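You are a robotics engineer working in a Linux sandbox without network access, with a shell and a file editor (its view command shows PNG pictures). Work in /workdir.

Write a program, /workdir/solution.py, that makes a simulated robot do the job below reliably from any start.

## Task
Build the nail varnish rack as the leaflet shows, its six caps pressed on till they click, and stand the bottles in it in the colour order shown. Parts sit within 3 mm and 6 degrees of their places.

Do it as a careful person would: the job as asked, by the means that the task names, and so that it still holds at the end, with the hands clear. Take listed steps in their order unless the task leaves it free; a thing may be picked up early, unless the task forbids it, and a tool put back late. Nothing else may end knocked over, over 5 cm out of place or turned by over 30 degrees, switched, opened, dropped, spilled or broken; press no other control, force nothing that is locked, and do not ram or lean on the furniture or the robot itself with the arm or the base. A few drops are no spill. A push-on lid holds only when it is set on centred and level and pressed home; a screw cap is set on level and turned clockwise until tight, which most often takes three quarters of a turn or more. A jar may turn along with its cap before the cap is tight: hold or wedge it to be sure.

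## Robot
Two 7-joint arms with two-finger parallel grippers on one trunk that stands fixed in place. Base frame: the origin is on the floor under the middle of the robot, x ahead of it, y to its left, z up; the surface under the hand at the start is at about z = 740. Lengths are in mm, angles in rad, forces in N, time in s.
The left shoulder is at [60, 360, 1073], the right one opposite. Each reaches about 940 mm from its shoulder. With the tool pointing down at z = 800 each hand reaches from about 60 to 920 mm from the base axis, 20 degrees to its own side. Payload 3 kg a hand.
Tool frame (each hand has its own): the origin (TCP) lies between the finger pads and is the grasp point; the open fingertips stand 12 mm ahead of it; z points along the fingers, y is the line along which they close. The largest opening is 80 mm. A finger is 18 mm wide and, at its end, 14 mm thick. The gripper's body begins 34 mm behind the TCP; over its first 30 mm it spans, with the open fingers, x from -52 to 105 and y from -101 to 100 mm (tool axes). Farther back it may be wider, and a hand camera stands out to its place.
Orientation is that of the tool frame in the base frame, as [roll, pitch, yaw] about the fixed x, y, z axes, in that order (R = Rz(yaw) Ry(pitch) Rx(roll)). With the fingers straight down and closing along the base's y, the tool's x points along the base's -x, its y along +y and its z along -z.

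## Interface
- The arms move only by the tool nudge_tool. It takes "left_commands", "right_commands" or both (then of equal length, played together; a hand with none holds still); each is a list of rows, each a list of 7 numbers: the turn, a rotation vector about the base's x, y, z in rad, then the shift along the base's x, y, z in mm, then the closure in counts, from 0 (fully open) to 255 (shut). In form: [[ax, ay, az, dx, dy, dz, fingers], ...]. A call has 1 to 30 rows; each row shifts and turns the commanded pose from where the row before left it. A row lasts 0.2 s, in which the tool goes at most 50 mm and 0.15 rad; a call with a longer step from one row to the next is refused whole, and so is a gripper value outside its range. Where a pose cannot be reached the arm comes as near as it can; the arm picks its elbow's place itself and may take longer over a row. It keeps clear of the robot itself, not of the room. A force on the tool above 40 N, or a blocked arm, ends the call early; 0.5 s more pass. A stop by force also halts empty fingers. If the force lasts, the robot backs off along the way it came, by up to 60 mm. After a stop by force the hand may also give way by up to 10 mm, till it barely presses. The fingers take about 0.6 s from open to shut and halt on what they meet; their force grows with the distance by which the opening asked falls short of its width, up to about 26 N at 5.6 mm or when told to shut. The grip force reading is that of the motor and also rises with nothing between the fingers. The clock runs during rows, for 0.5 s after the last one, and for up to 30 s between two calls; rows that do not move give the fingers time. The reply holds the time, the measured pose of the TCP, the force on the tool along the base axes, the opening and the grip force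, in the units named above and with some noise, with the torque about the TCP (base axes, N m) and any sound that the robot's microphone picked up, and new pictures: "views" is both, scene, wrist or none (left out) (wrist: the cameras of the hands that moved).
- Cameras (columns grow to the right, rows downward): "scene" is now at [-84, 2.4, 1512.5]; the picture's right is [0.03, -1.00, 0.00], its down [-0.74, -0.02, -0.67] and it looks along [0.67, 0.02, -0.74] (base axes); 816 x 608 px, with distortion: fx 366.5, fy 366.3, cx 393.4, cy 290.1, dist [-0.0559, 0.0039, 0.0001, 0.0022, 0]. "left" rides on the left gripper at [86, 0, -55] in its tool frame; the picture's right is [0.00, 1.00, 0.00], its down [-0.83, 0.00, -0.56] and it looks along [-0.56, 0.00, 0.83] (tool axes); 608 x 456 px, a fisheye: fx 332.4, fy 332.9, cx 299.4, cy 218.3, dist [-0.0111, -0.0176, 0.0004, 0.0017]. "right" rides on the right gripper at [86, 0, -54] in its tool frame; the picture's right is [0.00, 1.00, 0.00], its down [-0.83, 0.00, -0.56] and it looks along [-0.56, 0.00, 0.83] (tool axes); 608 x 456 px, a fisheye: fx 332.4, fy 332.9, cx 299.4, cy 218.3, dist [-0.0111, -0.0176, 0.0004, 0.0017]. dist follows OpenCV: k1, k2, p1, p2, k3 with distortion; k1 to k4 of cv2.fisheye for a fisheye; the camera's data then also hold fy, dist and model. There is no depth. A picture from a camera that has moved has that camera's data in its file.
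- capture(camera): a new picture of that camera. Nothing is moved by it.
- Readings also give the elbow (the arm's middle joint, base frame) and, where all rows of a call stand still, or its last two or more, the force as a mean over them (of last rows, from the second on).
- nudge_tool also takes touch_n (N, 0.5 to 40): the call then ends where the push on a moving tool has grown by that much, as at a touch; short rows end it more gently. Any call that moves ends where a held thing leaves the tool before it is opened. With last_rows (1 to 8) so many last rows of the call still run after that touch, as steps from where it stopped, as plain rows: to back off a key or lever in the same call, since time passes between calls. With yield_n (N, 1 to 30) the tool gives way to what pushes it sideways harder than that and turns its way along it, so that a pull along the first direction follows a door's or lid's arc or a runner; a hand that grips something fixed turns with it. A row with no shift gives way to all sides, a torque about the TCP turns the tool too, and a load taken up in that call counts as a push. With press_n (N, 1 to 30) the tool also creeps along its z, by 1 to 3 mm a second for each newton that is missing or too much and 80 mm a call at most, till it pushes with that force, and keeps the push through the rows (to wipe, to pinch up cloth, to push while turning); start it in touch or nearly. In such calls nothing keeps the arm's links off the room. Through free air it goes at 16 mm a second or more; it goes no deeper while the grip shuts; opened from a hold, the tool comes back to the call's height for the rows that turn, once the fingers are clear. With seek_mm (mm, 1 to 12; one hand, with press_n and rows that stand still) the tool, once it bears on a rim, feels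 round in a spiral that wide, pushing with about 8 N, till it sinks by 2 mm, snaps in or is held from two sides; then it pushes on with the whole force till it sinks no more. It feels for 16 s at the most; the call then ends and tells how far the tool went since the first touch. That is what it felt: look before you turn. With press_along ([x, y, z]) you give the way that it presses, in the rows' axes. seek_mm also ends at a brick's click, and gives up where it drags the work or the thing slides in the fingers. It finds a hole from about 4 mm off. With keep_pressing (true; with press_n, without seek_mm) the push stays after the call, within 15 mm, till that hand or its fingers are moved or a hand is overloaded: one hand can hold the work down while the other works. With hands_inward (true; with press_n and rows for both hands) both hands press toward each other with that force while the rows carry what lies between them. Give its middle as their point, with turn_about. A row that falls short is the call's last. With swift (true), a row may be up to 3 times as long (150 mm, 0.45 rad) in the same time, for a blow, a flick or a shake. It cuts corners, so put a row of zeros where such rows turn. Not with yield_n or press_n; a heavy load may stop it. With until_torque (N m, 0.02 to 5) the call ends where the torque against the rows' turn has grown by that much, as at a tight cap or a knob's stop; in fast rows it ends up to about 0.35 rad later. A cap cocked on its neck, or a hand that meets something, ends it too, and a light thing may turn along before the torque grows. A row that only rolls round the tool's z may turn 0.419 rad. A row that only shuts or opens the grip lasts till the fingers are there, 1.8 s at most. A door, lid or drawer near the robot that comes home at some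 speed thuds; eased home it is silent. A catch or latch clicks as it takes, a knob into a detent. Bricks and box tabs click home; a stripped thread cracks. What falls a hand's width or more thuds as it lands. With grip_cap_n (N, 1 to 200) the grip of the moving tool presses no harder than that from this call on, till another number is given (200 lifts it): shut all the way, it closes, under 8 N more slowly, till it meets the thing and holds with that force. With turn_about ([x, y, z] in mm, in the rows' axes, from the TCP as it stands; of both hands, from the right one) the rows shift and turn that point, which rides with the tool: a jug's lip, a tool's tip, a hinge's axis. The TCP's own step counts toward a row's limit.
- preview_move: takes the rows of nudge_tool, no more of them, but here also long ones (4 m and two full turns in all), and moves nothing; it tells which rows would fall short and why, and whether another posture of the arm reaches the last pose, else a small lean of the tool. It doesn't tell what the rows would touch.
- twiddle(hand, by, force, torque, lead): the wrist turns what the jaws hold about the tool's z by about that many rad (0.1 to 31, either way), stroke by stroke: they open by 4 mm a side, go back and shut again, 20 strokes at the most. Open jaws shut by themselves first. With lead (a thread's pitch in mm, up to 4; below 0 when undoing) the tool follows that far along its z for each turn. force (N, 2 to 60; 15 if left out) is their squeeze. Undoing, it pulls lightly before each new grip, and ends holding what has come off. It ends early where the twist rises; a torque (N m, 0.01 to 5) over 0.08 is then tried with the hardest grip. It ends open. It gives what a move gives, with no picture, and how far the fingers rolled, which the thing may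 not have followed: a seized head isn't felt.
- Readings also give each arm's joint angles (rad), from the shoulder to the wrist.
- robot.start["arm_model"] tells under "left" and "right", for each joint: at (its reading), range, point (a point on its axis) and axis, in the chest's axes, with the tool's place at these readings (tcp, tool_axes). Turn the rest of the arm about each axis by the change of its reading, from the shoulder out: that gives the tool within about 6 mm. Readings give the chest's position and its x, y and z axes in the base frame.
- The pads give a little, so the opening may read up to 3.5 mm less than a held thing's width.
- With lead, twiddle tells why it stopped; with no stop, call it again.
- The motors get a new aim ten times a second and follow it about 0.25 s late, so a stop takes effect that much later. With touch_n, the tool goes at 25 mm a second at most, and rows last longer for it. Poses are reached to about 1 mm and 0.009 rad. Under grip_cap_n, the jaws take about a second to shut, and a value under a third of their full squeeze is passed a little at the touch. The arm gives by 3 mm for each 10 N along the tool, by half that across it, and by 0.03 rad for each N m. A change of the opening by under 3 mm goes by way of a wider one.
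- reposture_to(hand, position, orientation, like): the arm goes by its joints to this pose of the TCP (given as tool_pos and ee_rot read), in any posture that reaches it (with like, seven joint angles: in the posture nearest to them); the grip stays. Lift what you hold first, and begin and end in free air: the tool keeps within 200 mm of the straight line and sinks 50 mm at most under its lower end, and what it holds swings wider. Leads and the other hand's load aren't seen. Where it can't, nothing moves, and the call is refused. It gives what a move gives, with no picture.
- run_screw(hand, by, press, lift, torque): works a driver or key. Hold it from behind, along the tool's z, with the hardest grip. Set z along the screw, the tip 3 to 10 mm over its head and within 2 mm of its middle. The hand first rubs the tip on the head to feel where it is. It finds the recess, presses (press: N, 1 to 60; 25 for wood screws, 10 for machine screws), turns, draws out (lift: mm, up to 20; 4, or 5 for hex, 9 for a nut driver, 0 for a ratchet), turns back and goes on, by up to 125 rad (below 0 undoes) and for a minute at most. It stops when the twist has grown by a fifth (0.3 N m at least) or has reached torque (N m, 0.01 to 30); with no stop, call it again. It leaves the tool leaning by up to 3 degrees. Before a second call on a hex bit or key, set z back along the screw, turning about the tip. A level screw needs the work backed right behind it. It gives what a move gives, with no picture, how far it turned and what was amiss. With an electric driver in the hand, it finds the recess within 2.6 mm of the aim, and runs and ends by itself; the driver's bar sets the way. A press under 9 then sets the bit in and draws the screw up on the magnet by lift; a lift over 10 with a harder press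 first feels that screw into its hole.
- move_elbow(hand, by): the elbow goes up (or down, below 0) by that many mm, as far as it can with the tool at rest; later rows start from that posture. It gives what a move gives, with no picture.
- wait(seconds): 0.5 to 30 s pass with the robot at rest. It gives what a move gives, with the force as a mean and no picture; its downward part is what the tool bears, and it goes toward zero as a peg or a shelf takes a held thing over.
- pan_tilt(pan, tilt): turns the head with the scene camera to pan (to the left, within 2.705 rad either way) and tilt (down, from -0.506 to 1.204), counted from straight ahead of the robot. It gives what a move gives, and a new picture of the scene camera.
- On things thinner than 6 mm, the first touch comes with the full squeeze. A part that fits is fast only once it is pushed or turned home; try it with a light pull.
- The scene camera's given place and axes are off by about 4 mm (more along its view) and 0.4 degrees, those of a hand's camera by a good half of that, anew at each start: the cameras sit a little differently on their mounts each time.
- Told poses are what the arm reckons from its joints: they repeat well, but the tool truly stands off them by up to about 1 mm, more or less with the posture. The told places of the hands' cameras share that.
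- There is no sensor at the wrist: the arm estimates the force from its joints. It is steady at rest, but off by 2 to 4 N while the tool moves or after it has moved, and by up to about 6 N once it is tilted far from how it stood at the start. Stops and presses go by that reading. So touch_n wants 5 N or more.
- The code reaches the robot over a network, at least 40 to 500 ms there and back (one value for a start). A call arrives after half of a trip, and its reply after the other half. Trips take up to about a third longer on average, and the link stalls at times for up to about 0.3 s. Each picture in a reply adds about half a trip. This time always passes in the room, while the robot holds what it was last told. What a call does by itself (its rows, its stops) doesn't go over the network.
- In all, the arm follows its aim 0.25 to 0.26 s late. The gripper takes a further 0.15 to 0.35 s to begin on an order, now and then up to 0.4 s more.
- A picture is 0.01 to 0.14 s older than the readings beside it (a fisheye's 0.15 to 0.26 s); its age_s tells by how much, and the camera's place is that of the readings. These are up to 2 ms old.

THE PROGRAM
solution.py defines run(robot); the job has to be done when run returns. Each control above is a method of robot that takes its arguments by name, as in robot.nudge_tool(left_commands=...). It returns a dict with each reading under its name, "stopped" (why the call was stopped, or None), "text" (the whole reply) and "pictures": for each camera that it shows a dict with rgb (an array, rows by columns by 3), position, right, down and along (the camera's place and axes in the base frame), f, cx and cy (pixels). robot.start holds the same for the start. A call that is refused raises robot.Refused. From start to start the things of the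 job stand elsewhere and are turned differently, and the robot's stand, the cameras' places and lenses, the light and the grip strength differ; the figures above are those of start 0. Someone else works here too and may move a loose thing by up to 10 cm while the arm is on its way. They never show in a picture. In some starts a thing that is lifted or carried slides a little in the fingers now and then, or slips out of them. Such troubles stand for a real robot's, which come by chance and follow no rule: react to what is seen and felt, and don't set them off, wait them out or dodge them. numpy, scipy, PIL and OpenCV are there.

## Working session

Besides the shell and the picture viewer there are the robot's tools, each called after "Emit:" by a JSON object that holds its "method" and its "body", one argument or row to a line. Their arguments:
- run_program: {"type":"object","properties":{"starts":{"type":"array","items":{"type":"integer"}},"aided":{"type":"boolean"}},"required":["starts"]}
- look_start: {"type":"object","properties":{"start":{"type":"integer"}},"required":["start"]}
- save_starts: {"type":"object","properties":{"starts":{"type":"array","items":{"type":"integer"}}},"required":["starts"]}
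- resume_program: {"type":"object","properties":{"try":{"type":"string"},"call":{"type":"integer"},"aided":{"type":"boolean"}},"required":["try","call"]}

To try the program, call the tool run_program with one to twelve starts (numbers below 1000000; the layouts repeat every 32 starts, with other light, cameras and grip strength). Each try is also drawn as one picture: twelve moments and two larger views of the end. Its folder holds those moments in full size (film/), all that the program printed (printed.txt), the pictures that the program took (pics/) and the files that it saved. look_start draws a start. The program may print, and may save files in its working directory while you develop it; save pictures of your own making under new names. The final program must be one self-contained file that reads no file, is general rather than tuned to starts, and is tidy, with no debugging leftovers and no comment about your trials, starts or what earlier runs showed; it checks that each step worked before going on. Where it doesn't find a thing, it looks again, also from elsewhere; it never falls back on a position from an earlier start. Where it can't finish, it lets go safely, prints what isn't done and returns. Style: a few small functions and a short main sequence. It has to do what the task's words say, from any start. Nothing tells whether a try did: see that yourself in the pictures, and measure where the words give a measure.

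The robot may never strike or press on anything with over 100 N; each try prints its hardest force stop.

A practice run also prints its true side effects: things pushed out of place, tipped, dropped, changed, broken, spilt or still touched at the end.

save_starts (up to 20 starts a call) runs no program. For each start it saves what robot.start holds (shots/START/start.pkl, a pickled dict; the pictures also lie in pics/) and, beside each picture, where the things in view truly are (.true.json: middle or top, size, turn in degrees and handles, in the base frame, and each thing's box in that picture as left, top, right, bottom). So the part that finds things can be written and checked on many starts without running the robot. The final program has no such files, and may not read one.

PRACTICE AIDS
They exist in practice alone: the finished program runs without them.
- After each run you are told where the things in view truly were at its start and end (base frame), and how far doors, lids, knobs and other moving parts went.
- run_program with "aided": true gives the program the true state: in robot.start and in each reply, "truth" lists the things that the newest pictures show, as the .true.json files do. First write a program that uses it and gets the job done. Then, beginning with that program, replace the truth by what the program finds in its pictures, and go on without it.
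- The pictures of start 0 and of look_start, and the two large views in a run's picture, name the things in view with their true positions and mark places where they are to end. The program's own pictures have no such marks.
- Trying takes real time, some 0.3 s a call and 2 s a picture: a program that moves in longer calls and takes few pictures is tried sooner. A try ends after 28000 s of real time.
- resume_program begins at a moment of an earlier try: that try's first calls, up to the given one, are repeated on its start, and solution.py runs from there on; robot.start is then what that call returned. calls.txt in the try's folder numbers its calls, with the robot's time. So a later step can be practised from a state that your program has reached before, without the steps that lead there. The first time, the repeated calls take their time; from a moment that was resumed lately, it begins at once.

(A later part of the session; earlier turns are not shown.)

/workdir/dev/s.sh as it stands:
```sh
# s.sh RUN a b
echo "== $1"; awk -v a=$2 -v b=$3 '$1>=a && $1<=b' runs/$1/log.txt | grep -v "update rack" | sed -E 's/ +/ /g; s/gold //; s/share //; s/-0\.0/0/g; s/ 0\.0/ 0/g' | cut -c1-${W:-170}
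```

Emit:
{"method": "run_program", "body": {
  "starts": [161,162,165,167,168,169,171,172,173,174,175,180],
  "aided": true
}}

```text
start 161: the program ran to its end; ended at 1175 s after 688 calls; force stops 0; side effects: none; picture: runs/016_start161/film.png
truly, at the start (base frame, mm): rack base middle [648.0, -85.0, 757.0], turned 167.0 degrees; stepped rack side middle [688.0, -228.0, 798.0], turned -90.0 degrees; stepped rack side middle [688.0, -274.0, 798.0], turned -90.0 degrees; rack shelf middle [512.0, 267.0, 752.0], turned -96.0 degrees; red varnish bottle middle [922.0, -163.0, 778.0], turned -10.0 degrees; orange varnish bottle middle [378.0, -244.0, 778.0], turned -96.0 degrees; yellow varnish bottle middle [886.0, -231.0, 778.0], turned -136.0 degrees; rack shelf middle [638.0, 185.0, 752.0], turned -90.0 degrees; green varnish bottle middle [525.0, -244.0, 784.0], turned -26.0 degrees; teal varnish bottle middle [901.0, -398.0, 778.0], turned -109.0 degrees; blue varnish bottle middle [649.0, -527.0, 778.0], turned 26.0 degrees; rack shelf middle [425.0, -33.0, 746.0], turned 79.0 degrees; purple varnish bottle middle [807.0, -247.0, 784.0], turned -28.0 degrees; pink varnish bottle middle [596.0, -338.0, 784.0], turned -60.0 degrees; white varnish bottle middle [848.0, -336.0, 778.0], turned -100.0 degrees; gold end cap middle [685.0, 392.0, 747.0], turned -174.0 degrees
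truly, at the end (base frame, mm): rack base middle [648.0, -85.0, 757.0], turned 167.0 degrees; stepped rack side middle [734.0, -106.0, 808.0], turned -13.0 degrees; stepped rack side middle [563.0, -65.0, 808.0], turned -13.0 degrees; rack shelf middle [659.0, -41.0, 844.0], turned -14.0 degrees; red varnish bottle middle [591.0, -119.0, 824.0], turned -158.0 degrees; orange varnish bottle middle [638.0, -129.0, 824.0], turned -79.0 degrees; yellow varnish bottle middle [684.0, -141.0, 824.0], turned 76.0 degrees; rack shelf middle [648.0, -85.0, 816.0], turned -14.0 degrees; green varnish bottle middle [601.0, -74.0, 852.0], turned -10.0 degrees; teal varnish bottle middle [648.0, -84.0, 852.0], turned 118.0 degrees; blue varnish bottle middle [695.0, -96.0, 852.0], turned 73.0 degrees; rack shelf middle [637.0, -130.0, 788.0], turned -14.0 degrees; purple varnish bottle middle [611.0, -29.0, 880.0], turned -11.0 degrees; pink varnish bottle middle [659.0, -40.0, 880.0], turned -28.0 degrees; white varnish bottle middle [705.0, -52.0, 880.0], turned 157.0 degrees; gold end cap middle [552.0, -110.0, 802.0], turned 68.0 degrees
call 192 Trouble: the fingers missed the gold cap.
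call 688 The rack is built and filled.
real 1802 cpu 280

start 162: the program ran to its end; ended at 1167 s after 699 calls; force stops 0; side effects: none; picture: runs/016_start162/film.png
truly, at the start (base frame, mm): rack base middle [688.0, -75.0, 757.0], turned -90.0 degrees; stepped rack side middle [688.0, -228.0, 798.0], turned -90.0 degrees; stepped rack side middle [688.0, -274.0, 798.0], turned -90.0 degrees; rack shelf middle [507.0, -141.0, 751.0], turned 89.0 degrees; red varnish bottle middle [463.0, -478.0, 778.0], turned -17.0 degrees; orange varnish bottle middle [735.0, -346.0, 784.0], turned 101.0 degrees; yellow varnish bottle middle [416.0, -230.0, 778.0], turned 62.0 degrees; rack shelf middle [536.0, 273.0, 752.0], turned 52.0 degrees; green varnish bottle middle [434.0, -289.0, 778.0], turned -27.0 degrees; teal varnish bottle middle [784.0, -550.0, 778.0], turned -127.0 degrees; blue varnish bottle middle [568.0, -66.0, 784.0], turned -115.0 degrees; rack shelf middle [720.0, 185.0, 752.0], turned -90.0 degrees; purple varnish bottle middle [881.0, -154.0, 778.0], turned -122.0 degrees; pink varnish bottle middle [544.0, -325.0, 784.0], turned 90.0 degrees; white varnish bottle middle [575.0, -429.0, 784.0], turned -105.0 degrees; gold end cap middle [785.0, 191.0, 753.0], turned 177.0 degrees
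truly, at the end (base frame, mm): rack base middle [688.0, -75.0, 757.0], turned -90.0 degrees; stepped rack side middle [689.0, -163.0, 808.0], turned -90.0 degrees; stepped rack side middle [688.0, 13.0, 808.0], turned -90.0 degrees; rack shelf middle [688.0, -75.0, 816.0], turned 90.0 degrees; red varnish bottle middle [644.0, -28.0, 824.0], turned 28.0 degrees; orange varnish bottle middle [643.0, -74.0, 824.0], turned 144.0 degrees; yellow varnish bottle middle [642.0, -122.0, 824.0], turned 62.0 degrees; rack shelf middle [734.0, -75.0, 844.0], turned -89.0 degrees; green varnish bottle middle [688.0, -26.0, 852.0], turned -12.0 degrees; teal varnish bottle middle [689.0, -75.0, 852.0], turned -67.0 degrees; blue varnish bottle middle [689.0, -123.0, 852.0], turned -70.0 degrees; rack shelf middle [643.0, -75.0, 788.0], turned -90.0 degrees; purple varnish bottle middle [735.0, -27.0, 880.0], turned 178.0 degrees; pink varnish bottle middle [734.0, -75.0, 880.0], turned 135.0 degrees; white varnish bottle middle [735.0, -123.0, 880.0], turned -46.0 degrees; gold end cap middle [642.0, 13.0, 802.0], turned 177.0 degrees
call 149 Trouble: the side won't go in.
call 243 Trouble: the shelf slipped out of the fingers.
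call 699 The rack is built and filled.
real 1972 cpu 361

start 165: the program ran to its end; ended at 1483 s after 681 calls; force stops 0; side effects: none; picture: runs/016_start165/film.png
truly, at the start (base frame, mm): rack base middle [688.0, 75.0, 757.0], turned -90.0 degrees; stepped rack side middle [688.0, -78.0, 798.0], turned -90.0 degrees; stepped rack side middle [688.0, -124.0, 798.0], turned -90.0 degrees; rack shelf middle [517.0, 54.0, 752.0], turned 57.0 degrees; red varnish bottle middle [749.0, -400.0, 778.0], turned 92.0 degrees; orange varnish bottle middle [634.0, -401.0, 778.0], turned -130.0 degrees; yellow varnish bottle middle [824.0, -339.0, 778.0], turned -67.0 degrees; rack shelf middle [638.0, 335.0, 752.0], turned -90.0 degrees; green varnish bottle middle [427.0, -92.0, 778.0], turned 42.0 degrees; teal varnish bottle middle [807.0, -172.0, 784.0], turned -2.0 degrees; blue varnish bottle middle [738.0, -225.0, 784.0], turned 81.0 degrees; rack shelf middle [723.0, 322.0, 752.0], turned -104.0 degrees; purple varnish bottle middle [575.0, -98.0, 784.0], turned -156.0 degrees; pink varnish bottle middle [774.0, -279.0, 784.0], turned 50.0 degrees; white varnish bottle middle [505.0, -384.0, 755.0], turned 167.0 degrees; gold end cap middle [676.0, 533.0, 747.0], turned -20.0 degrees
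truly, at the end (base frame, mm): rack base middle [688.0, 75.0, 757.0], turned -90.0 degrees; stepped rack side middle [689.0, 163.0, 808.0], turned -90.0 degrees; stepped rack side middle [689.0, -13.0, 808.0], turned -90.0 degrees; rack shelf middle [734.0, 75.0, 844.0], turned 90.0 degrees; red varnish bottle middle [749.0, -400.0, 778.0], turned 92.0 degrees; orange varnish bottle middle [634.0, -401.0, 778.0], turned -130.0 degrees; yellow varnish bottle middle [824.0, -339.0, 778.0], turned -67.0 degrees; rack shelf middle [688.0, 75.0, 816.0], turned -90.0 degrees; green varnish bottle middle [427.0, -92.0, 778.0], turned 42.0 degrees; teal varnish bottle middle [807.0, -172.0, 784.0], turned -2.0 degrees; blue varnish bottle middle [738.0, -225.0, 784.0], turned 81.0 degrees; rack shelf middle [643.0, 75.0, 788.0], turned 90.0 degrees; purple varnish bottle middle [575.0, -98.0, 784.0], turned -156.0 degrees; pink varnish bottle middle [774.0, -279.0, 784.0], turned 50.0 degrees; white varnish bottle middle [505.0, -384.0, 755.0], turned 167.0 degrees; gold end cap middle [643.0, 163.0, 802.0], turned -32.0 degrees
call 285 Trouble: there is no way to fit the gold cap.
call 329 Trouble: there is no way to fit the gold cap.
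call 431 Trouble: there is no way to fit the gold cap.
call 512 Trouble: there is no way to fit the gold cap.
call 593 Trouble: there is no way to fit the gold cap.
call 674 Trouble: there is no way to fit the gold cap.
call 681 Not fitted: gold cap, gold cap, red bottle, orange bottle, yellow bottle, green bottle, teal bottle, blue bottle, purple bottle, pink bottle, white bottle
real 2135 cpu 535

start 167: the program ran to its end; ended at 1473 s after 716 calls; force stops 0; side effects: none; picture: runs/016_start167/film.png
truly, at the start (base frame, mm): rack base middle [612.0, 54.0, 757.0], turned 93.0 degrees; stepped rack side middle [688.0, -78.0, 798.0], turned -90.0 degrees; stepped rack side middle [688.0, -124.0, 798.0], turned -90.0 degrees; rack shelf middle [556.0, 335.0, 752.0], turned -90.0 degrees; red varnish bottle middle [485.0, -113.0, 778.0], turned -12.0 degrees; orange varnish bottle middle [682.0, -379.0, 755.0], turned 3.0 degrees; yellow varnish bottle middle [444.0, -212.0, 778.0], turned 169.0 degrees; rack shelf middle [405.0, 265.0, 746.0], turned 40.0 degrees; green varnish bottle middle [744.0, 64.0, 784.0], turned -6.0 degrees; teal varnish bottle middle [587.0, -233.0, 784.0], turned -154.0 degrees; blue varnish bottle middle [604.0, -382.0, 778.0], turned 130.0 degrees; rack shelf middle [702.0, 372.0, 752.0], turned 134.0 degrees; purple varnish bottle middle [873.0, -313.0, 778.0], turned 0.0 degrees; pink varnish bottle middle [726.0, -177.0, 784.0], turned 139.0 degrees; white varnish bottle middle [812.0, -51.0, 784.0], turned 129.0 degrees; gold end cap middle [762.0, 184.0, 753.0], turned 59.0 degrees
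truly, at the end (base frame, mm): rack base middle [612.0, 54.0, 757.0], turned 93.0 degrees; stepped rack side middle [608.0, 142.0, 808.0], turned -87.0 degrees; stepped rack side middle [616.0, -33.0, 808.0], turned -87.0 degrees; rack shelf middle [613.0, 54.0, 816.0], turned -88.0 degrees; red varnish bottle middle [485.0, -113.0, 778.0], turned -12.0 degrees; orange varnish bottle middle [682.0, -379.0, 755.0], turned 3.0 degrees; yellow varnish bottle middle [444.0, -212.0, 778.0], turned 169.0 degrees; rack shelf middle [658.0, 56.0, 844.0], turned -88.0 degrees; green varnish bottle middle [418.0, 111.0, 778.0], turned -7.0 degrees; teal varnish bottle middle [587.0, -233.0, 784.0], turned -154.0 degrees; blue varnish bottle middle [604.0, -382.0, 778.0], turned 130.0 degrees; rack shelf middle [567.0, 52.0, 788.0], turned 92.0 degrees; purple varnish bottle middle [873.0, -313.0, 778.0], turned 0.0 degrees; pink varnish bottle middle [726.0, -177.0, 784.0], turned 139.0 degrees; white varnish bottle middle [812.0, -51.0, 784.0], turned 129.0 degrees; gold end cap middle [570.0, -36.0, 802.0], turned 78.0 degrees
call 348 Trouble: there is no way to fit the gold cap.
call 387 Trouble: there is no way to fit the gold cap.
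call 467 Trouble: there is no way to fit the gold cap.
call 547 Trouble: there is no way to fit the gold cap.
call 627 Trouble: there is no way to fit the gold cap.
call 709 Trouble: there is no way to fit the gold cap.
call 716 Not fitted: gold cap, red bottle, orange bottle, yellow bottle, green bottle, teal bottle, blue bottle, purple bottle, pink bottle, white bottle
real 2067 cpu 475

start 168: the program ran to its end; ended at 1390 s after 694 calls; force stops 0; side effects: none; picture: runs/016_start168/film.png
truly, at the start (base frame, mm): rack base middle [472.0, -102.0, 756.0], turned -98.0 degrees; stepped rack side middle [688.0, -228.0, 798.0], turned -90.0 degrees; stepped rack side middle [688.0, -274.0, 798.0], turned -90.0 degrees; rack shelf middle [717.0, 377.0, 746.0], turned -172.0 degrees; red varnish bottle middle [735.0, -346.0, 784.0], turned -156.0 degrees; orange varnish bottle middle [778.0, -419.0, 784.0], turned -81.0 degrees; yellow varnish bottle middle [457.0, -300.0, 755.0], turned -92.0 degrees; rack shelf middle [699.0, -34.0, 752.0], turned -117.0 degrees; green varnish bottle middle [821.0, -485.0, 778.0], turned 33.0 degrees; teal varnish bottle middle [915.0, -249.0, 778.0], turned 133.0 degrees; blue varnish bottle middle [666.0, -539.0, 778.0], turned -93.0 degrees; rack shelf middle [731.0, 193.0, 752.0], turned -96.0 degrees; purple varnish bottle middle [888.0, -315.0, 755.0], turned 81.0 degrees; pink varnish bottle middle [844.0, -223.0, 778.0], turned 177.0 degrees; white varnish bottle middle [749.0, -538.0, 778.0], turned -95.0 degrees; gold end cap middle [609.0, 95.0, 753.0], turned -126.0 degrees
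truly, at the end (base frame, mm): rack base middle [399.0, -90.0, 751.0], turned -98.0 degrees; stepped rack side middle [388.0, -177.0, 802.0], turned -98.0 degrees; stepped rack side middle [412.0, -3.0, 802.0], turned -98.0 degrees; rack shelf middle [400.0, -89.0, 810.0], turned 82.0 degrees; red varnish bottle middle [361.0, -35.0, 818.0], turned -104.0 degrees; orange varnish bottle middle [354.0, -84.0, 818.0], turned -43.0 degrees; yellow varnish bottle middle [348.0, -132.0, 818.0], turned -62.0 degrees; rack shelf middle [355.0, -83.0, 782.0], turned -98.0 degrees; green varnish bottle middle [408.0, -42.0, 846.0], turned 84.0 degrees; teal varnish bottle middle [401.0, -90.0, 846.0], turned -99.0 degrees; blue varnish bottle middle [394.0, -137.0, 846.0], turned -41.0 degrees; rack shelf middle [446.0, -96.0, 838.0], turned -98.0 degrees; purple varnish bottle middle [451.0, -49.0, 874.0], turned 9.0 degrees; pink varnish bottle middle [446.0, -96.0, 874.0], turned 49.0 degrees; white varnish bottle middle [439.0, -143.0, 874.0], turned -43.0 degrees; gold end cap middle [433.0, -183.0, 852.0], turned -150.0 degrees
call 694 The rack is built and filled.
real 1727 cpu 201

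start 169: the program ran to its end; ended at 1743 s after 1037 calls; force stops 0; side effects: none; picture: runs/016_start169/film.png
truly, at the start (base frame, mm): rack base middle [688.0, 125.0, 757.0], turned -90.0 degrees; stepped rack side middle [688.0, -28.0, 798.0], turned -90.0 degrees; stepped rack side middle [688.0, -74.0, 798.0], turned -90.0 degrees; rack shelf middle [415.0, 398.0, 746.0], turned -87.0 degrees; red varnish bottle middle [413.0, 108.0, 778.0], turned 19.0 degrees; orange varnish bottle middle [797.0, -117.0, 784.0], turned 160.0 degrees; yellow varnish bottle middle [472.0, 66.0, 778.0], turned -52.0 degrees; rack shelf middle [634.0, 479.0, 752.0], turned -84.0 degrees; green varnish bottle middle [418.0, -89.0, 778.0], turned -121.0 degrees; teal varnish bottle middle [571.0, -327.0, 778.0], turned 51.0 degrees; blue varnish bottle middle [828.0, -312.0, 778.0], turned -87.0 degrees; rack shelf middle [720.0, 385.0, 752.0], turned -90.0 degrees; purple varnish bottle middle [899.0, -216.0, 778.0], turned 136.0 degrees; pink varnish bottle middle [535.0, 59.0, 784.0], turned -18.0 degrees; white varnish bottle middle [833.0, 53.0, 778.0], turned 162.0 degrees; gold end cap middle [775.0, 592.0, 747.0], turned -173.0 degrees
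truly, at the end (base frame, mm): rack base middle [688.0, 125.0, 757.0], turned -90.0 degrees; stepped rack side middle [689.0, 213.0, 808.0], turned -90.0 degrees; stepped rack side middle [688.0, 37.0, 808.0], turned -90.0 degrees; rack shelf middle [735.0, 125.0, 844.0], turned 90.0 degrees; red varnish bottle middle [643.0, 174.0, 824.0], turned 33.0 degrees; orange varnish bottle middle [642.0, 126.0, 824.0], turned -21.0 degrees; yellow varnish bottle middle [643.0, 78.0, 824.0], turned -68.0 degrees; rack shelf middle [643.0, 125.0, 788.0], turned 90.0 degrees; green varnish bottle middle [688.0, 173.0, 852.0], turned -91.0 degrees; teal varnish bottle middle [689.0, 124.0, 852.0], turned 110.0 degrees; blue varnish bottle middle [688.0, 78.0, 852.0], turned -39.0 degrees; rack shelf middle [688.0, 125.0, 816.0], turned -90.0 degrees; purple varnish bottle middle [734.0, 174.0, 880.0], turned 165.0 degrees; pink varnish bottle middle [734.0, 126.0, 880.0], turned -48.0 degrees; white varnish bottle middle [734.0, 77.0, 880.0], turned -67.0 degrees; gold end cap middle [642.0, 37.0, 804.0], turned 170.0 degrees
call 218 Trouble: the shelf slipped out of the fingers.
call 322 Trouble: the shelf slipped out of the fingers.
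call 544 Trouble: the gold cap can't be set down as it is held.
call 614 Trouble: the rack isn't where it was.
call 1037 The rack is built and filled.
real 2295 cpu 451

start 171: the program ran to its end; ended at 656 s after 338 calls; force stops 0; side effects: none; picture: runs/016_start171/film.png
truly, at the start (base frame, mm): rack base middle [688.0, -75.0, 757.0], turned -90.0 degrees; stepped rack side middle [688.0, -228.0, 798.0], turned -90.0 degrees; stepped rack side middle [688.0, -274.0, 798.0], turned -90.0 degrees; rack shelf middle [547.0, -37.0, 752.0], turned 82.0 degrees; red varnish bottle middle [833.0, -541.0, 778.0], turned -132.0 degrees; orange varnish bottle middle [673.0, -395.0, 784.0], turned 48.0 degrees; yellow varnish bottle middle [527.0, -453.0, 784.0], turned -105.0 degrees; rack shelf middle [631.0, 221.0, 752.0], turned -91.0 degrees; green varnish bottle middle [777.0, -436.0, 784.0], turned 25.0 degrees; teal varnish bottle middle [536.0, -189.0, 784.0], turned -75.0 degrees; blue varnish bottle middle [577.0, -444.0, 784.0], turned 90.0 degrees; rack shelf middle [720.0, 185.0, 752.0], turned -90.0 degrees; purple varnish bottle middle [648.0, -542.0, 778.0], turned -130.0 degrees; pink varnish bottle middle [564.0, -324.0, 784.0], turned -28.0 degrees; white varnish bottle middle [515.0, -573.0, 778.0], turned 110.0 degrees; gold end cap middle [662.0, 87.0, 753.0], turned 129.0 degrees
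truly, at the end (base frame, mm): rack base middle [688.0, -75.0, 757.0], turned -90.0 degrees; stepped rack side middle [687.0, -211.0, 766.0], turned 90.0 degrees; stepped rack side middle [688.0, 9.0, 808.0], turned -90.0 degrees; rack shelf middle [643.0, -77.0, 788.0], turned 90.0 degrees; red varnish bottle middle [833.0, -541.0, 778.0], turned -132.0 degrees; orange varnish bottle middle [673.0, -395.0, 784.0], turned 48.0 degrees; yellow varnish bottle middle [527.0, -453.0, 784.0], turned -105.0 degrees; rack shelf middle [734.0, -77.0, 824.0], turned -90.0 degrees; green varnish bottle middle [777.0, -436.0, 784.0], turned 25.0 degrees; teal varnish bottle middle [536.0, -189.0, 784.0], turned -75.0 degrees; blue varnish bottle middle [577.0, -444.0, 784.0], turned 90.0 degrees; rack shelf middle [689.0, -78.0, 802.0], turned -90.0 degrees; purple varnish bottle middle [648.0, -542.0, 778.0], turned -130.0 degrees; pink varnish bottle middle [564.0, -324.0, 784.0], turned -28.0 degrees; white varnish bottle middle [515.0, -573.0, 778.0], turned 110.0 degrees; gold end cap middle [662.0, 87.0, 753.0], turned 129.0 degrees
call 202 Trouble: the shelf doesn't sit right.
call 232 Trouble: the rack's base isn't in sight.
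call 258 Trouble: the rack's base isn't in sight.
call 284 Trouble: the rack's base isn't in sight.
call 310 Trouble: the rack's base isn't in sight.
call 336 Trouble: the rack's base isn't in sight.
call 338 Not fitted: shelf, gold cap, gold cap, gold cap, gold cap, gold cap, gold cap, red bottle, orange bottle, yellow bottle, green bottle, teal bottle, blue bottle, purple bottle, pink bottle, white bottle
real 1210 cpu 190

start 172: the program ran to its end; ended at 1009 s after 542 calls; force stops 0; side effects: none; picture: runs/016_start172/film.png
truly, at the start (base frame, mm): rack base middle [681.0, 149.0, 757.0], turned 95.0 degrees; stepped rack side middle [683.0, -33.0, 798.0], turned -90.0 degrees; stepped rack side middle [683.0, -79.0, 798.0], turned -90.0 degrees; rack shelf middle [454.0, 384.0, 746.0], turned 77.0 degrees; red varnish bottle middle [832.0, -237.0, 778.0], turned 122.0 degrees; orange varnish bottle middle [845.0, -57.0, 778.0], turned -60.0 degrees; yellow varnish bottle middle [526.0, -48.0, 784.0], turned -132.0 degrees; rack shelf middle [636.0, 380.0, 752.0], turned -90.0 degrees; green varnish bottle middle [903.0, 94.0, 778.0], turned 67.0 degrees; teal varnish bottle middle [615.0, -371.0, 778.0], turned -131.0 degrees; blue varnish bottle middle [703.0, -218.0, 784.0], turned 178.0 degrees; rack shelf middle [718.0, 379.0, 752.0], turned -90.0 degrees; purple varnish bottle middle [706.0, -331.0, 778.0], turned 119.0 degrees; pink varnish bottle middle [526.0, 13.0, 784.0], turned -90.0 degrees; white varnish bottle middle [784.0, -158.0, 784.0], turned -57.0 degrees; gold end cap middle [646.0, 524.0, 747.0], turned 107.0 degrees
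truly, at the end (base frame, mm): rack base middle [682.0, 149.0, 757.0], turned 95.0 degrees; stepped rack side middle [674.0, 236.0, 808.0], turned -85.0 degrees; stepped rack side middle [690.0, 61.0, 808.0], turned -85.0 degrees; rack shelf middle [637.0, 145.0, 788.0], turned -85.0 degrees; red varnish bottle middle [632.0, 193.0, 824.0], turned -174.0 degrees; orange varnish bottle middle [636.0, 145.0, 824.0], turned 49.0 degrees; yellow varnish bottle middle [640.0, 97.0, 824.0], turned -127.0 degrees; rack shelf middle [728.0, 152.0, 844.0], turned -85.0 degrees; green varnish bottle middle [678.0, 196.0, 852.0], turned -123.0 degrees; teal varnish bottle middle [682.0, 147.0, 852.0], turned -81.0 degrees; blue varnish bottle middle [686.0, 99.0, 852.0], turned -147.0 degrees; rack shelf middle [682.0, 148.0, 816.0], turned -85.0 degrees; purple varnish bottle middle [724.0, 201.0, 880.0], turned -26.0 degrees; pink varnish bottle middle [728.0, 153.0, 880.0], turned -100.0 degrees; white varnish bottle middle [732.0, 105.0, 880.0], turned -22.0 degrees; gold end cap middle [690.0, 61.0, 830.0], turned 37.0 degrees
call 542 The rack is built and filled.
real 1379 cpu 162

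start 173: the program ran to its end; ended at 1200 s after 697 calls; force stops 0; side effects: none; picture: runs/016_start173/film.png
truly, at the start (base frame, mm): rack base middle [688.0, 125.0, 757.0], turned -90.0 degrees; stepped rack side middle [688.0, -28.0, 798.0], turned -90.0 degrees; stepped rack side middle [688.0, -74.0, 798.0], turned -90.0 degrees; rack shelf middle [429.0, 396.0, 746.0], turned -85.0 degrees; red varnish bottle middle [687.0, -160.0, 784.0], turned 131.0 degrees; orange varnish bottle middle [423.0, 1.0, 778.0], turned -41.0 degrees; yellow varnish bottle middle [591.0, -338.0, 755.0], turned 2.0 degrees; rack shelf middle [547.0, 392.0, 752.0], turned -84.0 degrees; green varnish bottle middle [879.0, -77.0, 755.0], turned 94.0 degrees; teal varnish bottle middle [753.0, -170.0, 784.0], turned -132.0 degrees; blue varnish bottle middle [812.0, -262.0, 784.0], turned 54.0 degrees; rack shelf middle [720.0, 385.0, 752.0], turned -90.0 degrees; purple varnish bottle middle [591.0, -77.0, 784.0], turned 93.0 degrees; pink varnish bottle middle [686.0, -355.0, 778.0], turned -31.0 degrees; white varnish bottle middle [441.0, -38.0, 755.0], turned 91.0 degrees; gold end cap middle [812.0, 215.0, 753.0], turned -78.0 degrees
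truly, at the end (base frame, mm): rack base middle [688.0, 125.0, 757.0], turned -90.0 degrees; stepped rack side middle [689.0, 213.0, 808.0], turned -90.0 degrees; stepped rack side middle [689.0, 37.0, 808.0], turned -90.0 degrees; rack shelf middle [735.0, 124.0, 844.0], turned 90.0 degrees; red varnish bottle middle [643.0, 173.0, 824.0], turned -154.0 degrees; orange varnish bottle middle [643.0, 126.0, 824.0], turned -40.0 degrees; yellow varnish bottle middle [643.0, 77.0, 824.0], turned -159.0 degrees; rack shelf middle [643.0, 125.0, 788.0], turned -90.0 degrees; green varnish bottle middle [688.0, 173.0, 852.0], turned 39.0 degrees; teal varnish bottle middle [689.0, 125.0, 852.0], turned -87.0 degrees; blue varnish bottle middle [688.0, 76.0, 852.0], turned 99.0 degrees; rack shelf middle [689.0, 125.0, 816.0], turned -90.0 degrees; purple varnish bottle middle [735.0, 173.0, 880.0], turned 32.0 degrees; pink varnish bottle middle [734.0, 124.0, 880.0], turned 15.0 degrees; white varnish bottle middle [733.0, 75.0, 880.0], turned -108.0 degrees; gold end cap middle [689.0, 213.0, 830.0], turned -94.0 degrees
call 332 Trouble: the gold cap isn't where it was.
call 697 The rack is built and filled.
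real 1699 cpu 223

start 174: the program ran to its end; ended at 1299 s after 697 calls; force stops 0; side effects: none; picture: runs/016_start174/film.png
truly, at the start (base frame, mm): rack base middle [688.0, 25.0, 757.0], turned -90.0 degrees; stepped rack side middle [688.0, -128.0, 798.0], turned -90.0 degrees; stepped rack side middle [688.0, -174.0, 798.0], turned -90.0 degrees; rack shelf middle [482.0, 139.0, 751.0], turned 48.0 degrees; red varnish bottle middle [737.0, -266.0, 784.0], turned 175.0 degrees; orange varnish bottle middle [834.0, -430.0, 778.0], turned 31.0 degrees; yellow varnish bottle middle [886.0, -187.0, 755.0], turned -92.0 degrees; rack shelf middle [638.0, 285.0, 752.0], turned -90.0 degrees; green varnish bottle middle [430.0, -205.0, 778.0], turned 149.0 degrees; teal varnish bottle middle [782.0, -319.0, 784.0], turned -11.0 degrees; blue varnish bottle middle [889.0, -136.0, 755.0], turned -93.0 degrees; rack shelf middle [720.0, 285.0, 752.0], turned -90.0 degrees; purple varnish bottle middle [939.0, -216.0, 778.0], turned -76.0 degrees; pink varnish bottle middle [371.0, -352.0, 778.0], turned 56.0 degrees; white varnish bottle middle [807.0, -53.0, 784.0], turned -92.0 degrees; gold end cap middle [747.0, 520.0, 747.0], turned 73.0 degrees
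truly, at the end (base frame, mm): rack base middle [688.0, 25.0, 757.0], turned -90.0 degrees; stepped rack side middle [689.0, 113.0, 808.0], turned -90.0 degrees; stepped rack side middle [689.0, -63.0, 808.0], turned -90.0 degrees; rack shelf middle [735.0, 25.0, 844.0], turned -90.0 degrees; red varnish bottle middle [642.0, 72.0, 824.0], turned -170.0 degrees; orange varnish bottle middle [643.0, 25.0, 824.0], turned 76.0 degrees; yellow varnish bottle middle [643.0, -23.0, 824.0], turned 39.0 degrees; rack shelf middle [643.0, 25.0, 788.0], turned -90.0 degrees; green varnish bottle middle [689.0, 72.0, 852.0], turned 149.0 degrees; teal varnish bottle middle [688.0, 25.0, 852.0], turned 34.0 degrees; blue varnish bottle middle [689.0, -24.0, 852.0], turned -14.0 degrees; rack shelf middle [689.0, 25.0, 816.0], turned -90.0 degrees; purple varnish bottle middle [736.0, 74.0, 880.0], turned -62.0 degrees; pink varnish bottle middle [735.0, 25.0, 880.0], turned -4.0 degrees; white varnish bottle middle [736.0, -23.0, 880.0], turned 118.0 degrees; gold end cap middle [643.0, -63.0, 802.0], turned 58.0 degrees
call 196 Trouble: the gold cap isn't where it was.
call 697 The rack is built and filled.
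real 1701 cpu 226

start 175: the program ran to its end; ended at 1031 s after 614 calls; force stops 0; side effects: none; picture: runs/016_start175/film.png
truly, at the start (base frame, mm): rack base middle [694.0, 39.0, 757.0], turned -89.0 degrees; stepped rack side middle [697.0, -114.0, 798.0], turned -89.0 degrees; stepped rack side middle [698.0, -160.0, 798.0], turned -89.0 degrees; rack shelf middle [518.0, 355.0, 752.0], turned 24.0 degrees; red varnish bottle middle [393.0, -170.0, 778.0], turned 80.0 degrees; orange varnish bottle middle [561.0, -89.0, 784.0], turned -91.0 degrees; yellow varnish bottle middle [804.0, -431.0, 778.0], turned -89.0 degrees; rack shelf middle [433.0, 153.0, 746.0], turned 68.0 degrees; green varnish bottle middle [596.0, -195.0, 784.0], turned 62.0 degrees; teal varnish bottle middle [884.0, -228.0, 755.0], turned 96.0 degrees; blue varnish bottle middle [528.0, -408.0, 778.0], turned -97.0 degrees; rack shelf middle [721.0, 300.0, 752.0], turned -89.0 degrees; purple varnish bottle middle [359.0, -85.0, 778.0], turned 132.0 degrees; pink varnish bottle middle [749.0, -435.0, 778.0], turned -27.0 degrees; white varnish bottle middle [869.0, -97.0, 778.0], turned 86.0 degrees; gold end cap middle [646.0, 482.0, 747.0], turned -175.0 degrees
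truly, at the end (base frame, mm): rack base middle [694.0, 39.0, 757.0], turned -89.0 degrees; stepped rack side middle [692.0, 127.0, 808.0], turned -89.0 degrees; stepped rack side middle [696.0, -49.0, 808.0], turned -89.0 degrees; rack shelf middle [740.0, 40.0, 844.0], turned -89.0 degrees; red varnish bottle middle [647.0, 87.0, 824.0], turned 36.0 degrees; orange varnish bottle middle [647.0, 37.0, 824.0], turned -75.0 degrees; yellow varnish bottle middle [648.0, -10.0, 824.0], turned -42.0 degrees; rack shelf middle [648.0, 38.0, 788.0], turned 91.0 degrees; green varnish bottle middle [692.0, 87.0, 852.0], turned 77.0 degrees; teal varnish bottle middle [693.0, 38.0, 852.0], turned 76.0 degrees; blue varnish bottle middle [695.0, -9.0, 852.0], turned -51.0 degrees; rack shelf middle [694.0, 38.0, 816.0], turned -89.0 degrees; purple varnish bottle middle [739.0, 87.0, 880.0], turned 163.0 degrees; pink varnish bottle middle [740.0, 41.0, 880.0], turned 19.0 degrees; white varnish bottle middle [742.0, -9.0, 880.0], turned 12.0 degrees; gold end cap middle [650.0, -50.0, 802.0], turned 170.0 degrees
call 116 Trouble: the shelf isn't where it was.
call 614 The rack is built and filled.
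real 1515 cpu 209

start 180: the program ran to its end; ended at 1095 s after 654 calls; force stops 0; side effects: none; picture: runs/016_start180/film.png
truly, at the start (base frame, mm): rack base middle [688.0, -75.0, 757.0], turned -90.0 degrees; stepped rack side middle [688.0, -228.0, 798.0], turned -90.0 degrees; stepped rack side middle [688.0, -274.0, 798.0], turned -90.0 degrees; rack shelf middle [475.0, 32.0, 751.0], turned -45.0 degrees; red varnish bottle middle [472.0, -266.0, 778.0], turned -168.0 degrees; orange varnish bottle middle [922.0, -344.0, 778.0], turned -107.0 degrees; yellow varnish bottle middle [569.0, -273.0, 784.0], turned 156.0 degrees; rack shelf middle [638.0, 185.0, 752.0], turned -90.0 degrees; green varnish bottle middle [872.0, -374.0, 755.0], turned -88.0 degrees; teal varnish bottle middle [704.0, -450.0, 784.0], turned -168.0 degrees; blue varnish bottle middle [791.0, -314.0, 784.0], turned 18.0 degrees; rack shelf middle [720.0, 185.0, 752.0], turned -90.0 degrees; purple varnish bottle middle [491.0, -165.0, 778.0], turned -131.0 degrees; pink varnish bottle middle [771.0, -392.0, 784.0], turned -47.0 degrees; white varnish bottle middle [945.0, -164.0, 778.0], turned -78.0 degrees; gold end cap middle [755.0, 321.0, 747.0], turned -14.0 degrees
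truly, at the end (base frame, mm): rack base middle [688.0, -75.0, 757.0], turned -90.0 degrees; stepped rack side middle [688.0, -163.0, 808.0], turned -90.0 degrees; stepped rack side middle [689.0, 13.0, 808.0], turned -90.0 degrees; rack shelf middle [643.0, -74.0, 788.0], turned -90.0 degrees; red varnish bottle middle [643.0, -27.0, 824.0], turned -153.0 degrees; orange varnish bottle middle [643.0, -75.0, 824.0], turned 43.0 degrees; yellow varnish bottle middle [643.0, -123.0, 824.0], turned -174.0 degrees; rack shelf middle [689.0, -75.0, 816.0], turned -90.0 degrees; green varnish bottle middle [690.0, -27.0, 852.0], turned -141.0 degrees; teal varnish bottle middle [689.0, -75.0, 852.0], turned -108.0 degrees; blue varnish bottle middle [689.0, -124.0, 852.0], turned 62.0 degrees; rack shelf middle [734.0, -75.0, 844.0], turned -90.0 degrees; purple varnish bottle middle [734.0, -27.0, 880.0], turned -131.0 degrees; pink varnish bottle middle [735.0, -75.0, 880.0], turned -2.0 degrees; white varnish bottle middle [735.0, -124.0, 880.0], turned 131.0 degrees; gold end cap middle [734.0, -163.0, 858.0], turned 1.0 degrees
call 60 Trouble: the gold cap isn't where it was.
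call 654 The rack is built and filled.
real 1568 cpu 216
```

```bash
cd /workdir; bash dev/s.sh 016_start171 0 204 | cut -c1-200
```

```text
== 016_start171
0 build 
4 fit find_mat mat 1 0.65 [3.6 0.5 0] [0 0 -0.5] at [676.6 -80.5 740.0] T0 
28 update 8 views
28 fit find_mat mat 1 0.55 [0.6 0.1 0] [0.0 0 0] at [667.6 -77.9 740.0] T0 
28 fit find_rack base 1 0.61 [38.3 -73.3 5.6] [-0.2 0.2 0] at [688.3 -73.3 745.6] T0 ERR [0.3 1.7 -0.4] T0 yaw 0
28 transfer cap right aside cost 4.8 w16 [824.4 -74.5 757.2] tilt -18 yaw -180 -> [400.6 -167.9 758.3] tilt -20 yaw 30
34 fit examine cap 1 0.59 [-1.0 -1.4 1.7] [2.2 -2.2 0] at [827.1 -76.1 740.6] T1 
34 fit examine cap 1 0.68 [-0.1 -0.1 -0.2] [0.0 -0.5 0] at [827.1 -76.2 740.4] T1 
34 fit examine cap 1 0.68 [0 0 0] [0 0 0] at [827.1 -76.2 740.3] T1 
34 transfer cap right aside cost 5.4 w16 [824.6 -77.1 760.6] tilt -11 yaw -165 -> [399.0 -168.8 760.3] tilt -10 yaw 30
36 fit examine cap 1 0.58 [-0.3 -0.1 -1.0] [-0.1 0.4 0] at [826.8 -76.3 739.4] T1 
36 fit examine cap 1 0.69 [0.0 -0.2 -0.1] [-0.8 0.8 0] at [826.7 -76.6 739.3] T1 
36 fit examine cap 1 0.69 [0 0 0] [0 0 0] at [826.7 -76.6 739.2] T1 
48 fit check_hold cap 1 0.70 [0.8 0 -1.4] [-0.2 1.1 0] at [397.1 -170.0 761.9] T1 
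51 > touch
51 lower short 0.6 off [0.2 0.7] F [-0.3 1.1 1.0] gap 14.6
54 fit examine cap 1 0.56 [0.5 -0.1 0.1] [0 0 0] at [397.8 -169.4 740.1] T0 
54 fit examine cap 1 0.63 [-0.4 -0.3 0] [-2.3 3.7 0] at [396.9 -170.0 740.1] T4 
54 fit examine cap 1 0.63 [0 0 0] [0 0 0] at [396.9 -170.0 740.1] T4 
54 transfer side right SEAT cost 3.8 w10 [721.0 -273.0 826.3] tilt 0 yaw -0 -> [721.3 14.8 835.3] tilt -0 yaw 0
59 fit examine side 1 0.60 [0.0 -0.3 0.3] [0.1 0 -0.1] at [688.1 -273.1 746.6] T0 ERR [0.0 0.8 0.6] T0 yaw -0.2
59 fit examine side 1 0.61 [-0.1 0 0.2] [0.4 -0.2 0.1] at [688.2 -272.8 746.7] T1 ERR [0 0.7 0.7] T0 yaw -0.1
59 fit examine side 1 0.63 [0.2 -0.4 -0.1] [0 0 0.1] at [688.4 -273.1 746.7] T1 ERR [0.2 0.4 0.7] T0 yaw +0.1
70 fit check_hold side 1 0.63 [-0.2 0.5 0.5] [-0.8 0.1 0] at [688.2 15.6 781.2] T1 ERR [0.4 -0.2 0.2] T1 yaw +0.2
70 fit aim base 1 0.61 [-0.8 -1.5 0.5] [0 0 -0.2] at [687.3 -74.8 746.0] T0 ERR [-0.6 0.2 0] T0 yaw -0.1
72 > touch
72 lower short 0.8 off [0.5 0.6] F [-0.4 0.4 1.7] gap 9.7
75 fit check_seat side 2 0.66 [0.1 0.2 0.1] [0.0 0 -0.2] at [687.6 13.4 756.0] T0 ERR [-0.2 0.5 0] T0 yaw -0.3
75 fit check_seat side 1 0.77 [-0.2 0.1 -0.1] [0.4 -0.2 0] at [687.6 13.9 755.9] T0 ERR [-0.4 0.6 -0.1] T0 yaw -0.3
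75 transfer side right SEAT cost 3.0 w10 [721.3 -226.9 825.9] tilt 0 yaw -0 -> [720.1 -162.6 836.2] tilt -0 yaw -0
80 fit examine side 1 0.60 [-0.3 -0.7 0.7] [0.1 0 0.3] at [688.1 -227.5 746.6] T0 ERR [0.0 0.5 0.6] T0 yaw +0.0
80 fit examine side 1 0.62 [-0.1 -0.1 0.3] [0.2 0 0.1] at [688.0 -227.3 746.9] T0 ERR [0 0.4 0.9] T0 yaw +0.1
80 fit examine side 1 0.62 [0 -0.2 -0.1] [0 0 0] at [688.0 -227.5 746.8] T0 ERR [-0.1 0.3 0.8] T0 yaw +0.1
89 fit check_hold side 1 0.67 [-0.4 -0.2 0.9] [0.4 0 0] at [687.1 -162.1 783.0] T0 ERR [0.2 0.3 0] T0 yaw -0.3
89 fit aim base 2 0.66 [0.2 -0.1 -0.1] [0 0 0.1] at [687.4 -74.7 746.0] T0 ERR [-0.5 0.3 0] T0 yaw -0.1
91 > touch
91 lower short 9.8 off [0.5 -0.3] F [0.7 0 -0.4] gap 9.7
96 fit check_hold side 1 0.67 [0 0.1 0] [-0.1 0 0.1] at [687.7 -162.4 783.7] T0 ERR [0.6 -0.6 -0.3] T0 yaw -0.5
96 fit aim base 2 0.66 [0.4 -0.3 -0.1] [0 0 0] at [687.9 -75.0 746.0] T0 ERR [-0.1 0 0] T0 yaw -0.1
99 lower short -0.1 off [0.2 0.1] F [-0.4 -0.1 1.2] gap 9.7
102 fit check_seat side 3 0.66 [-0.6 -0.1 0.2] [0.0 0 -0.1] at [687.1 -163.1 756.3] T0 ERR [-0.8 0 0.3] T0 yaw -0.2
102 fit check_seat side 1 0.75 [0.3 -0.1 -0.3] [0 -0.1 -0.2] at [687.5 -163.2 756.0] T0 ERR [-0.5 -0.1 0] T0 yaw -0.4
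102 transfer shelf left SEAT cost 3.2 w44 [547.1 -35.4 760.0] tilt -0 yaw -98 -> [641.5 -74.9 796.8] tilt 0 yaw -90
110 fit examine shelf 1 0.68 [-0.1 -1.5 -0.3] [0.1 0.2 0.2] at [547.1 -36.9 745.2] T0 ERR [0.1 0.1 -0.3] T0 yaw +0.5
110 fit examine shelf 1 0.80 [0.1 0.1 0.2] [0 0 0.1] at [547.2 -36.8 745.4] T0 ERR [0.2 0.2 -0.1] T0 yaw +0.6
119 fit check_hold shelf 1 0.79 [-0.3 -0.1 -0.8] [-0.1 0.1 -0.3] at [640.4 -76.3 819.8] T0 ERR [-0.5 -0.3 0.3] T0 yaw +0.4
119 fit aim base 3 0.61 [0.9 0.3 0.2] [0.0 0 0.1] at [688.3 -74.8 746.4] T0 ERR [0.3 0.2 0.4] T0 yaw -0.1
122 > touch
122 lower short 14.0 off [0.2 -1.4] F [0.9 -1.5 -0.6] gap 43.8
127 fit check_hold shelf 1 0.81 [0.0 0 -0.3] [-0.3 8.7 0.1] at [643.0 -73.7 819.1] T9 ERR [0.0 0.3 0.5] T8 yaw -0.1
127 fit aim base 3 0.60 [-0.3 0.3 0.1] [0.0 0 0.4] at [688.0 -74.5 746.5] T0 ERR [0.0 0.5 0.5] T0 yaw +0.3
129 fit check_hold shelf 1 0.78 [0 0 0] [-0.1 0 0] at [642.4 -74.6 820.2] T0 ERR [-0.6 -0.6 0.7] T0 yaw +0.3
129 fit aim base 3 0.48 [0.4 -0.1 0.1] [0.0 0 0.1] at [688.4 -74.6 746.7] T0 ERR [0.4 0.4 0.7] T0 yaw +0.4
130 > touch
130 lower short 6.3 off [-0.1 -0.2] F [0.5 -0.4 -1.2] gap 43.7
135 fit check_hold shelf 1 0.80 [-0.1 0 -0.1] [-0.1 -3.2 -0.1] at [642.2 -76.4 819.5] T3 ERR [0.2 -0.1 0] T4 yaw -0.1
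135 fit aim base 3 0.56 [0.1 -0.1 -0.1] [0.0 0 0] at [688.5 -74.7 746.6] T0 ERR [0.5 0.3 0.6] T0 yaw +0.3
138 > touch
138 lower short 13.4 off [1.3 -0.8] F [-0.6 -0.5 -0.7] gap 43.7
143 fit check_hold shelf 1 0.83 [0.2 0 -0.2] [0.3 9.3 0] at [642.3 -73.1 819.5] T9 ERR [0.4 -0.1 -0.1] T9 yaw +0.5
143 fit aim base 3 0.59 [-0.2 0 0] [0.0 0 -0.1] at [688.2 -74.7 746.6] T0 ERR [0.3 0.3 0.6] T0 yaw +0.3
145 fit check_hold shelf 1 0.76 [0 0 0] [0.0 0 0] at [642.1 -75.7 819.7] T0 ERR [0.1 0.3 0.2] T1 yaw +0.4
145 fit aim base 3 0.53 [-0.4 0.2 0] [0 0 0] at [687.9 -74.5 746.6] T0 ERR [-0.1 0.5 0.6] T0 yaw +0.3
148 lower short 0 off [0.4 -0.5] F [0.1 0.5 -0.6] gap 43.7
151 fit check_seat shelf 4 0.49 [0.6 -1.4 -0.7] [0.0 0 0.1] at [642.6 -76.1 782.0] T0 ERR [-0.4 -0.1 0.5] T0 yaw +0.3
151 fit check_seat shelf 1 0.86 [0 -0.2 -0.3] [0.5 -0.1 0] at [642.6 -76.3 781.7] T0 ERR [-0.4 -0.3 0.2] T0 yaw +0.3
151 transfer shelf left SEAT cost 3.1 w44 [719.5 187.0 760.2] tilt -0 yaw -90 -> [688.7 -75.8 824.4] tilt 0 yaw -90
158 fit examine shelf 1 0.62 [0.1 -0.5 0.4] [0.0 0 0] at [719.6 186.5 746.1] T0 ERR [-0.4 1.5 0.6] T0 yaw +0.2
158 fit examine shelf 1 0.61 [-0.1 -0.1 0.2] [0.1 0.6 0] at [719.5 186.5 746.3] T1 ERR [-0.4 1.5 0.8] T0 yaw +0.2
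158 fit examine shelf 1 0.79 [0.1 -1.1 -0.2] [0.0 0 0] at [719.6 185.4 746.1] T1 ERR [-0.4 0.3 0.6] T0 yaw +0.3
169 fit check_hold shelf 1 0.79 [-0.7 -0.1 0] [-0.5 -0.1 -0.1] at [689.1 -76.1 847.3] T0 ERR [0.1 -0.1 -0.2] T1 yaw +0.4
169 fit aim base 4 0.62 [-0.1 -0.6 -0.4] [0.0 0 -0.1] at [688.4 -76.4 745.5] T0 ERR [0.5 -1.4 -0.5] T0 yaw +0.3
171 lower short -1.0 off [0.2 0.7] F [0.9 0.5 2.4] gap 43.7
174 fit check_seat shelf 5 0.39 [0.3 0.3 -0.2] [0.0 0 0.2] at [688.9 -76.1 809.3] T0 ERR [-0.1 -1.1 13.8] T10 yaw +0.4
174 fit check_seat shelf 1 0.37 [-2.6 -0.7 -0.9] [1.4 0.6 -1.8] at [686.2 -76.7 808.4] T2 ERR [-2.7 -1.9 12.9] T10 yaw -1.3
174 transfer shelf left SEAT cost 4.1 w44 [630.0 224.0 760.8] tilt 10 yaw -91 -> [735.0 -74.4 851.5] tilt 10 yaw -90
179 fit examine shelf 1 0.65 [1.1 -0.6 0.3] [0.1 0.1 -0.1] at [631.0 222.1 746.7] T1 ERR [0.0 1.1 1.2] T0 yaw +0.1
179 fit examine shelf 1 0.76 [-0.1 -0.6 -0.2] [0 0 0] at [630.9 221.6 746.5] T1 ERR [-0.1 0.5 1.0] T0 yaw +0.1
188 fit check_hold shelf 1 0.82 [-0.2 -0.1 0.5] [-0.3 -0.2 0] at [734.6 -76.5 874.3] T0 ERR [-0.4 -0.5 0.8] T0 yaw +0.4
188 fit aim base 5 0.57 [-0.7 -0.4 -0.3] [0.0 0 0.3] at [688.0 -76.6 745.0] T0 ERR [0.1 -1.6 -1.0] T0 yaw +0.8
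191 > touch
191 lower short 16.0 off [0.7 0.2] F [-0.5 0 -0.1] gap 43.7
195 fit check_hold shelf 1 0.78 [0.2 0 0.2] [0.1 6.9 -0.3] at [734.7 -74.9 873.5] T7 ERR [-0.3 -0.7 0] T7 yaw +0.1
195 fit aim base 5 0.69 [0.3 0.3 -0.3] [0.0 0 0] at [688.3 -76.3 744.7] T0 ERR [0.3 -1.3 -1.3] T0 yaw +0.8
197 fit check_hold shelf 1 0.78 [0 0 0] [0 0 0] at [734.6 -75.8 874.4] T0 ERR [-0.4 0.2 -0.1] T1 yaw -0.2
197 fit aim base 5 0.69 [0.1 -0.1 0] [0.0 0 0.1] at [688.4 -76.5 744.7] T0 ERR [0.4 -1.5 -1.3] T0 yaw +0.9
199 lower short 0 off [0.1 0.2] F [1.0 -1.2 1.4] gap 43.8
202 fit check_seat shelf 6 0.30 [-0.7 -0.9 -0.2] [0.0 0 -0.1] at [733.9 -76.7 836.4] T0 ERR [-0.1 0.3 18.9] T22 yaw +0.7
202 fit check_seat shelf 1 0.14 [0.9 0.1 0.5] [0.1 -0.6 -1.4] at [734.8 -76.6 836.8] T1 ERR [0.8 0.4 19.3] T22 yaw -0.7
202 PRINT Trouble: the shelf doesn't sit right.
202 build 
```

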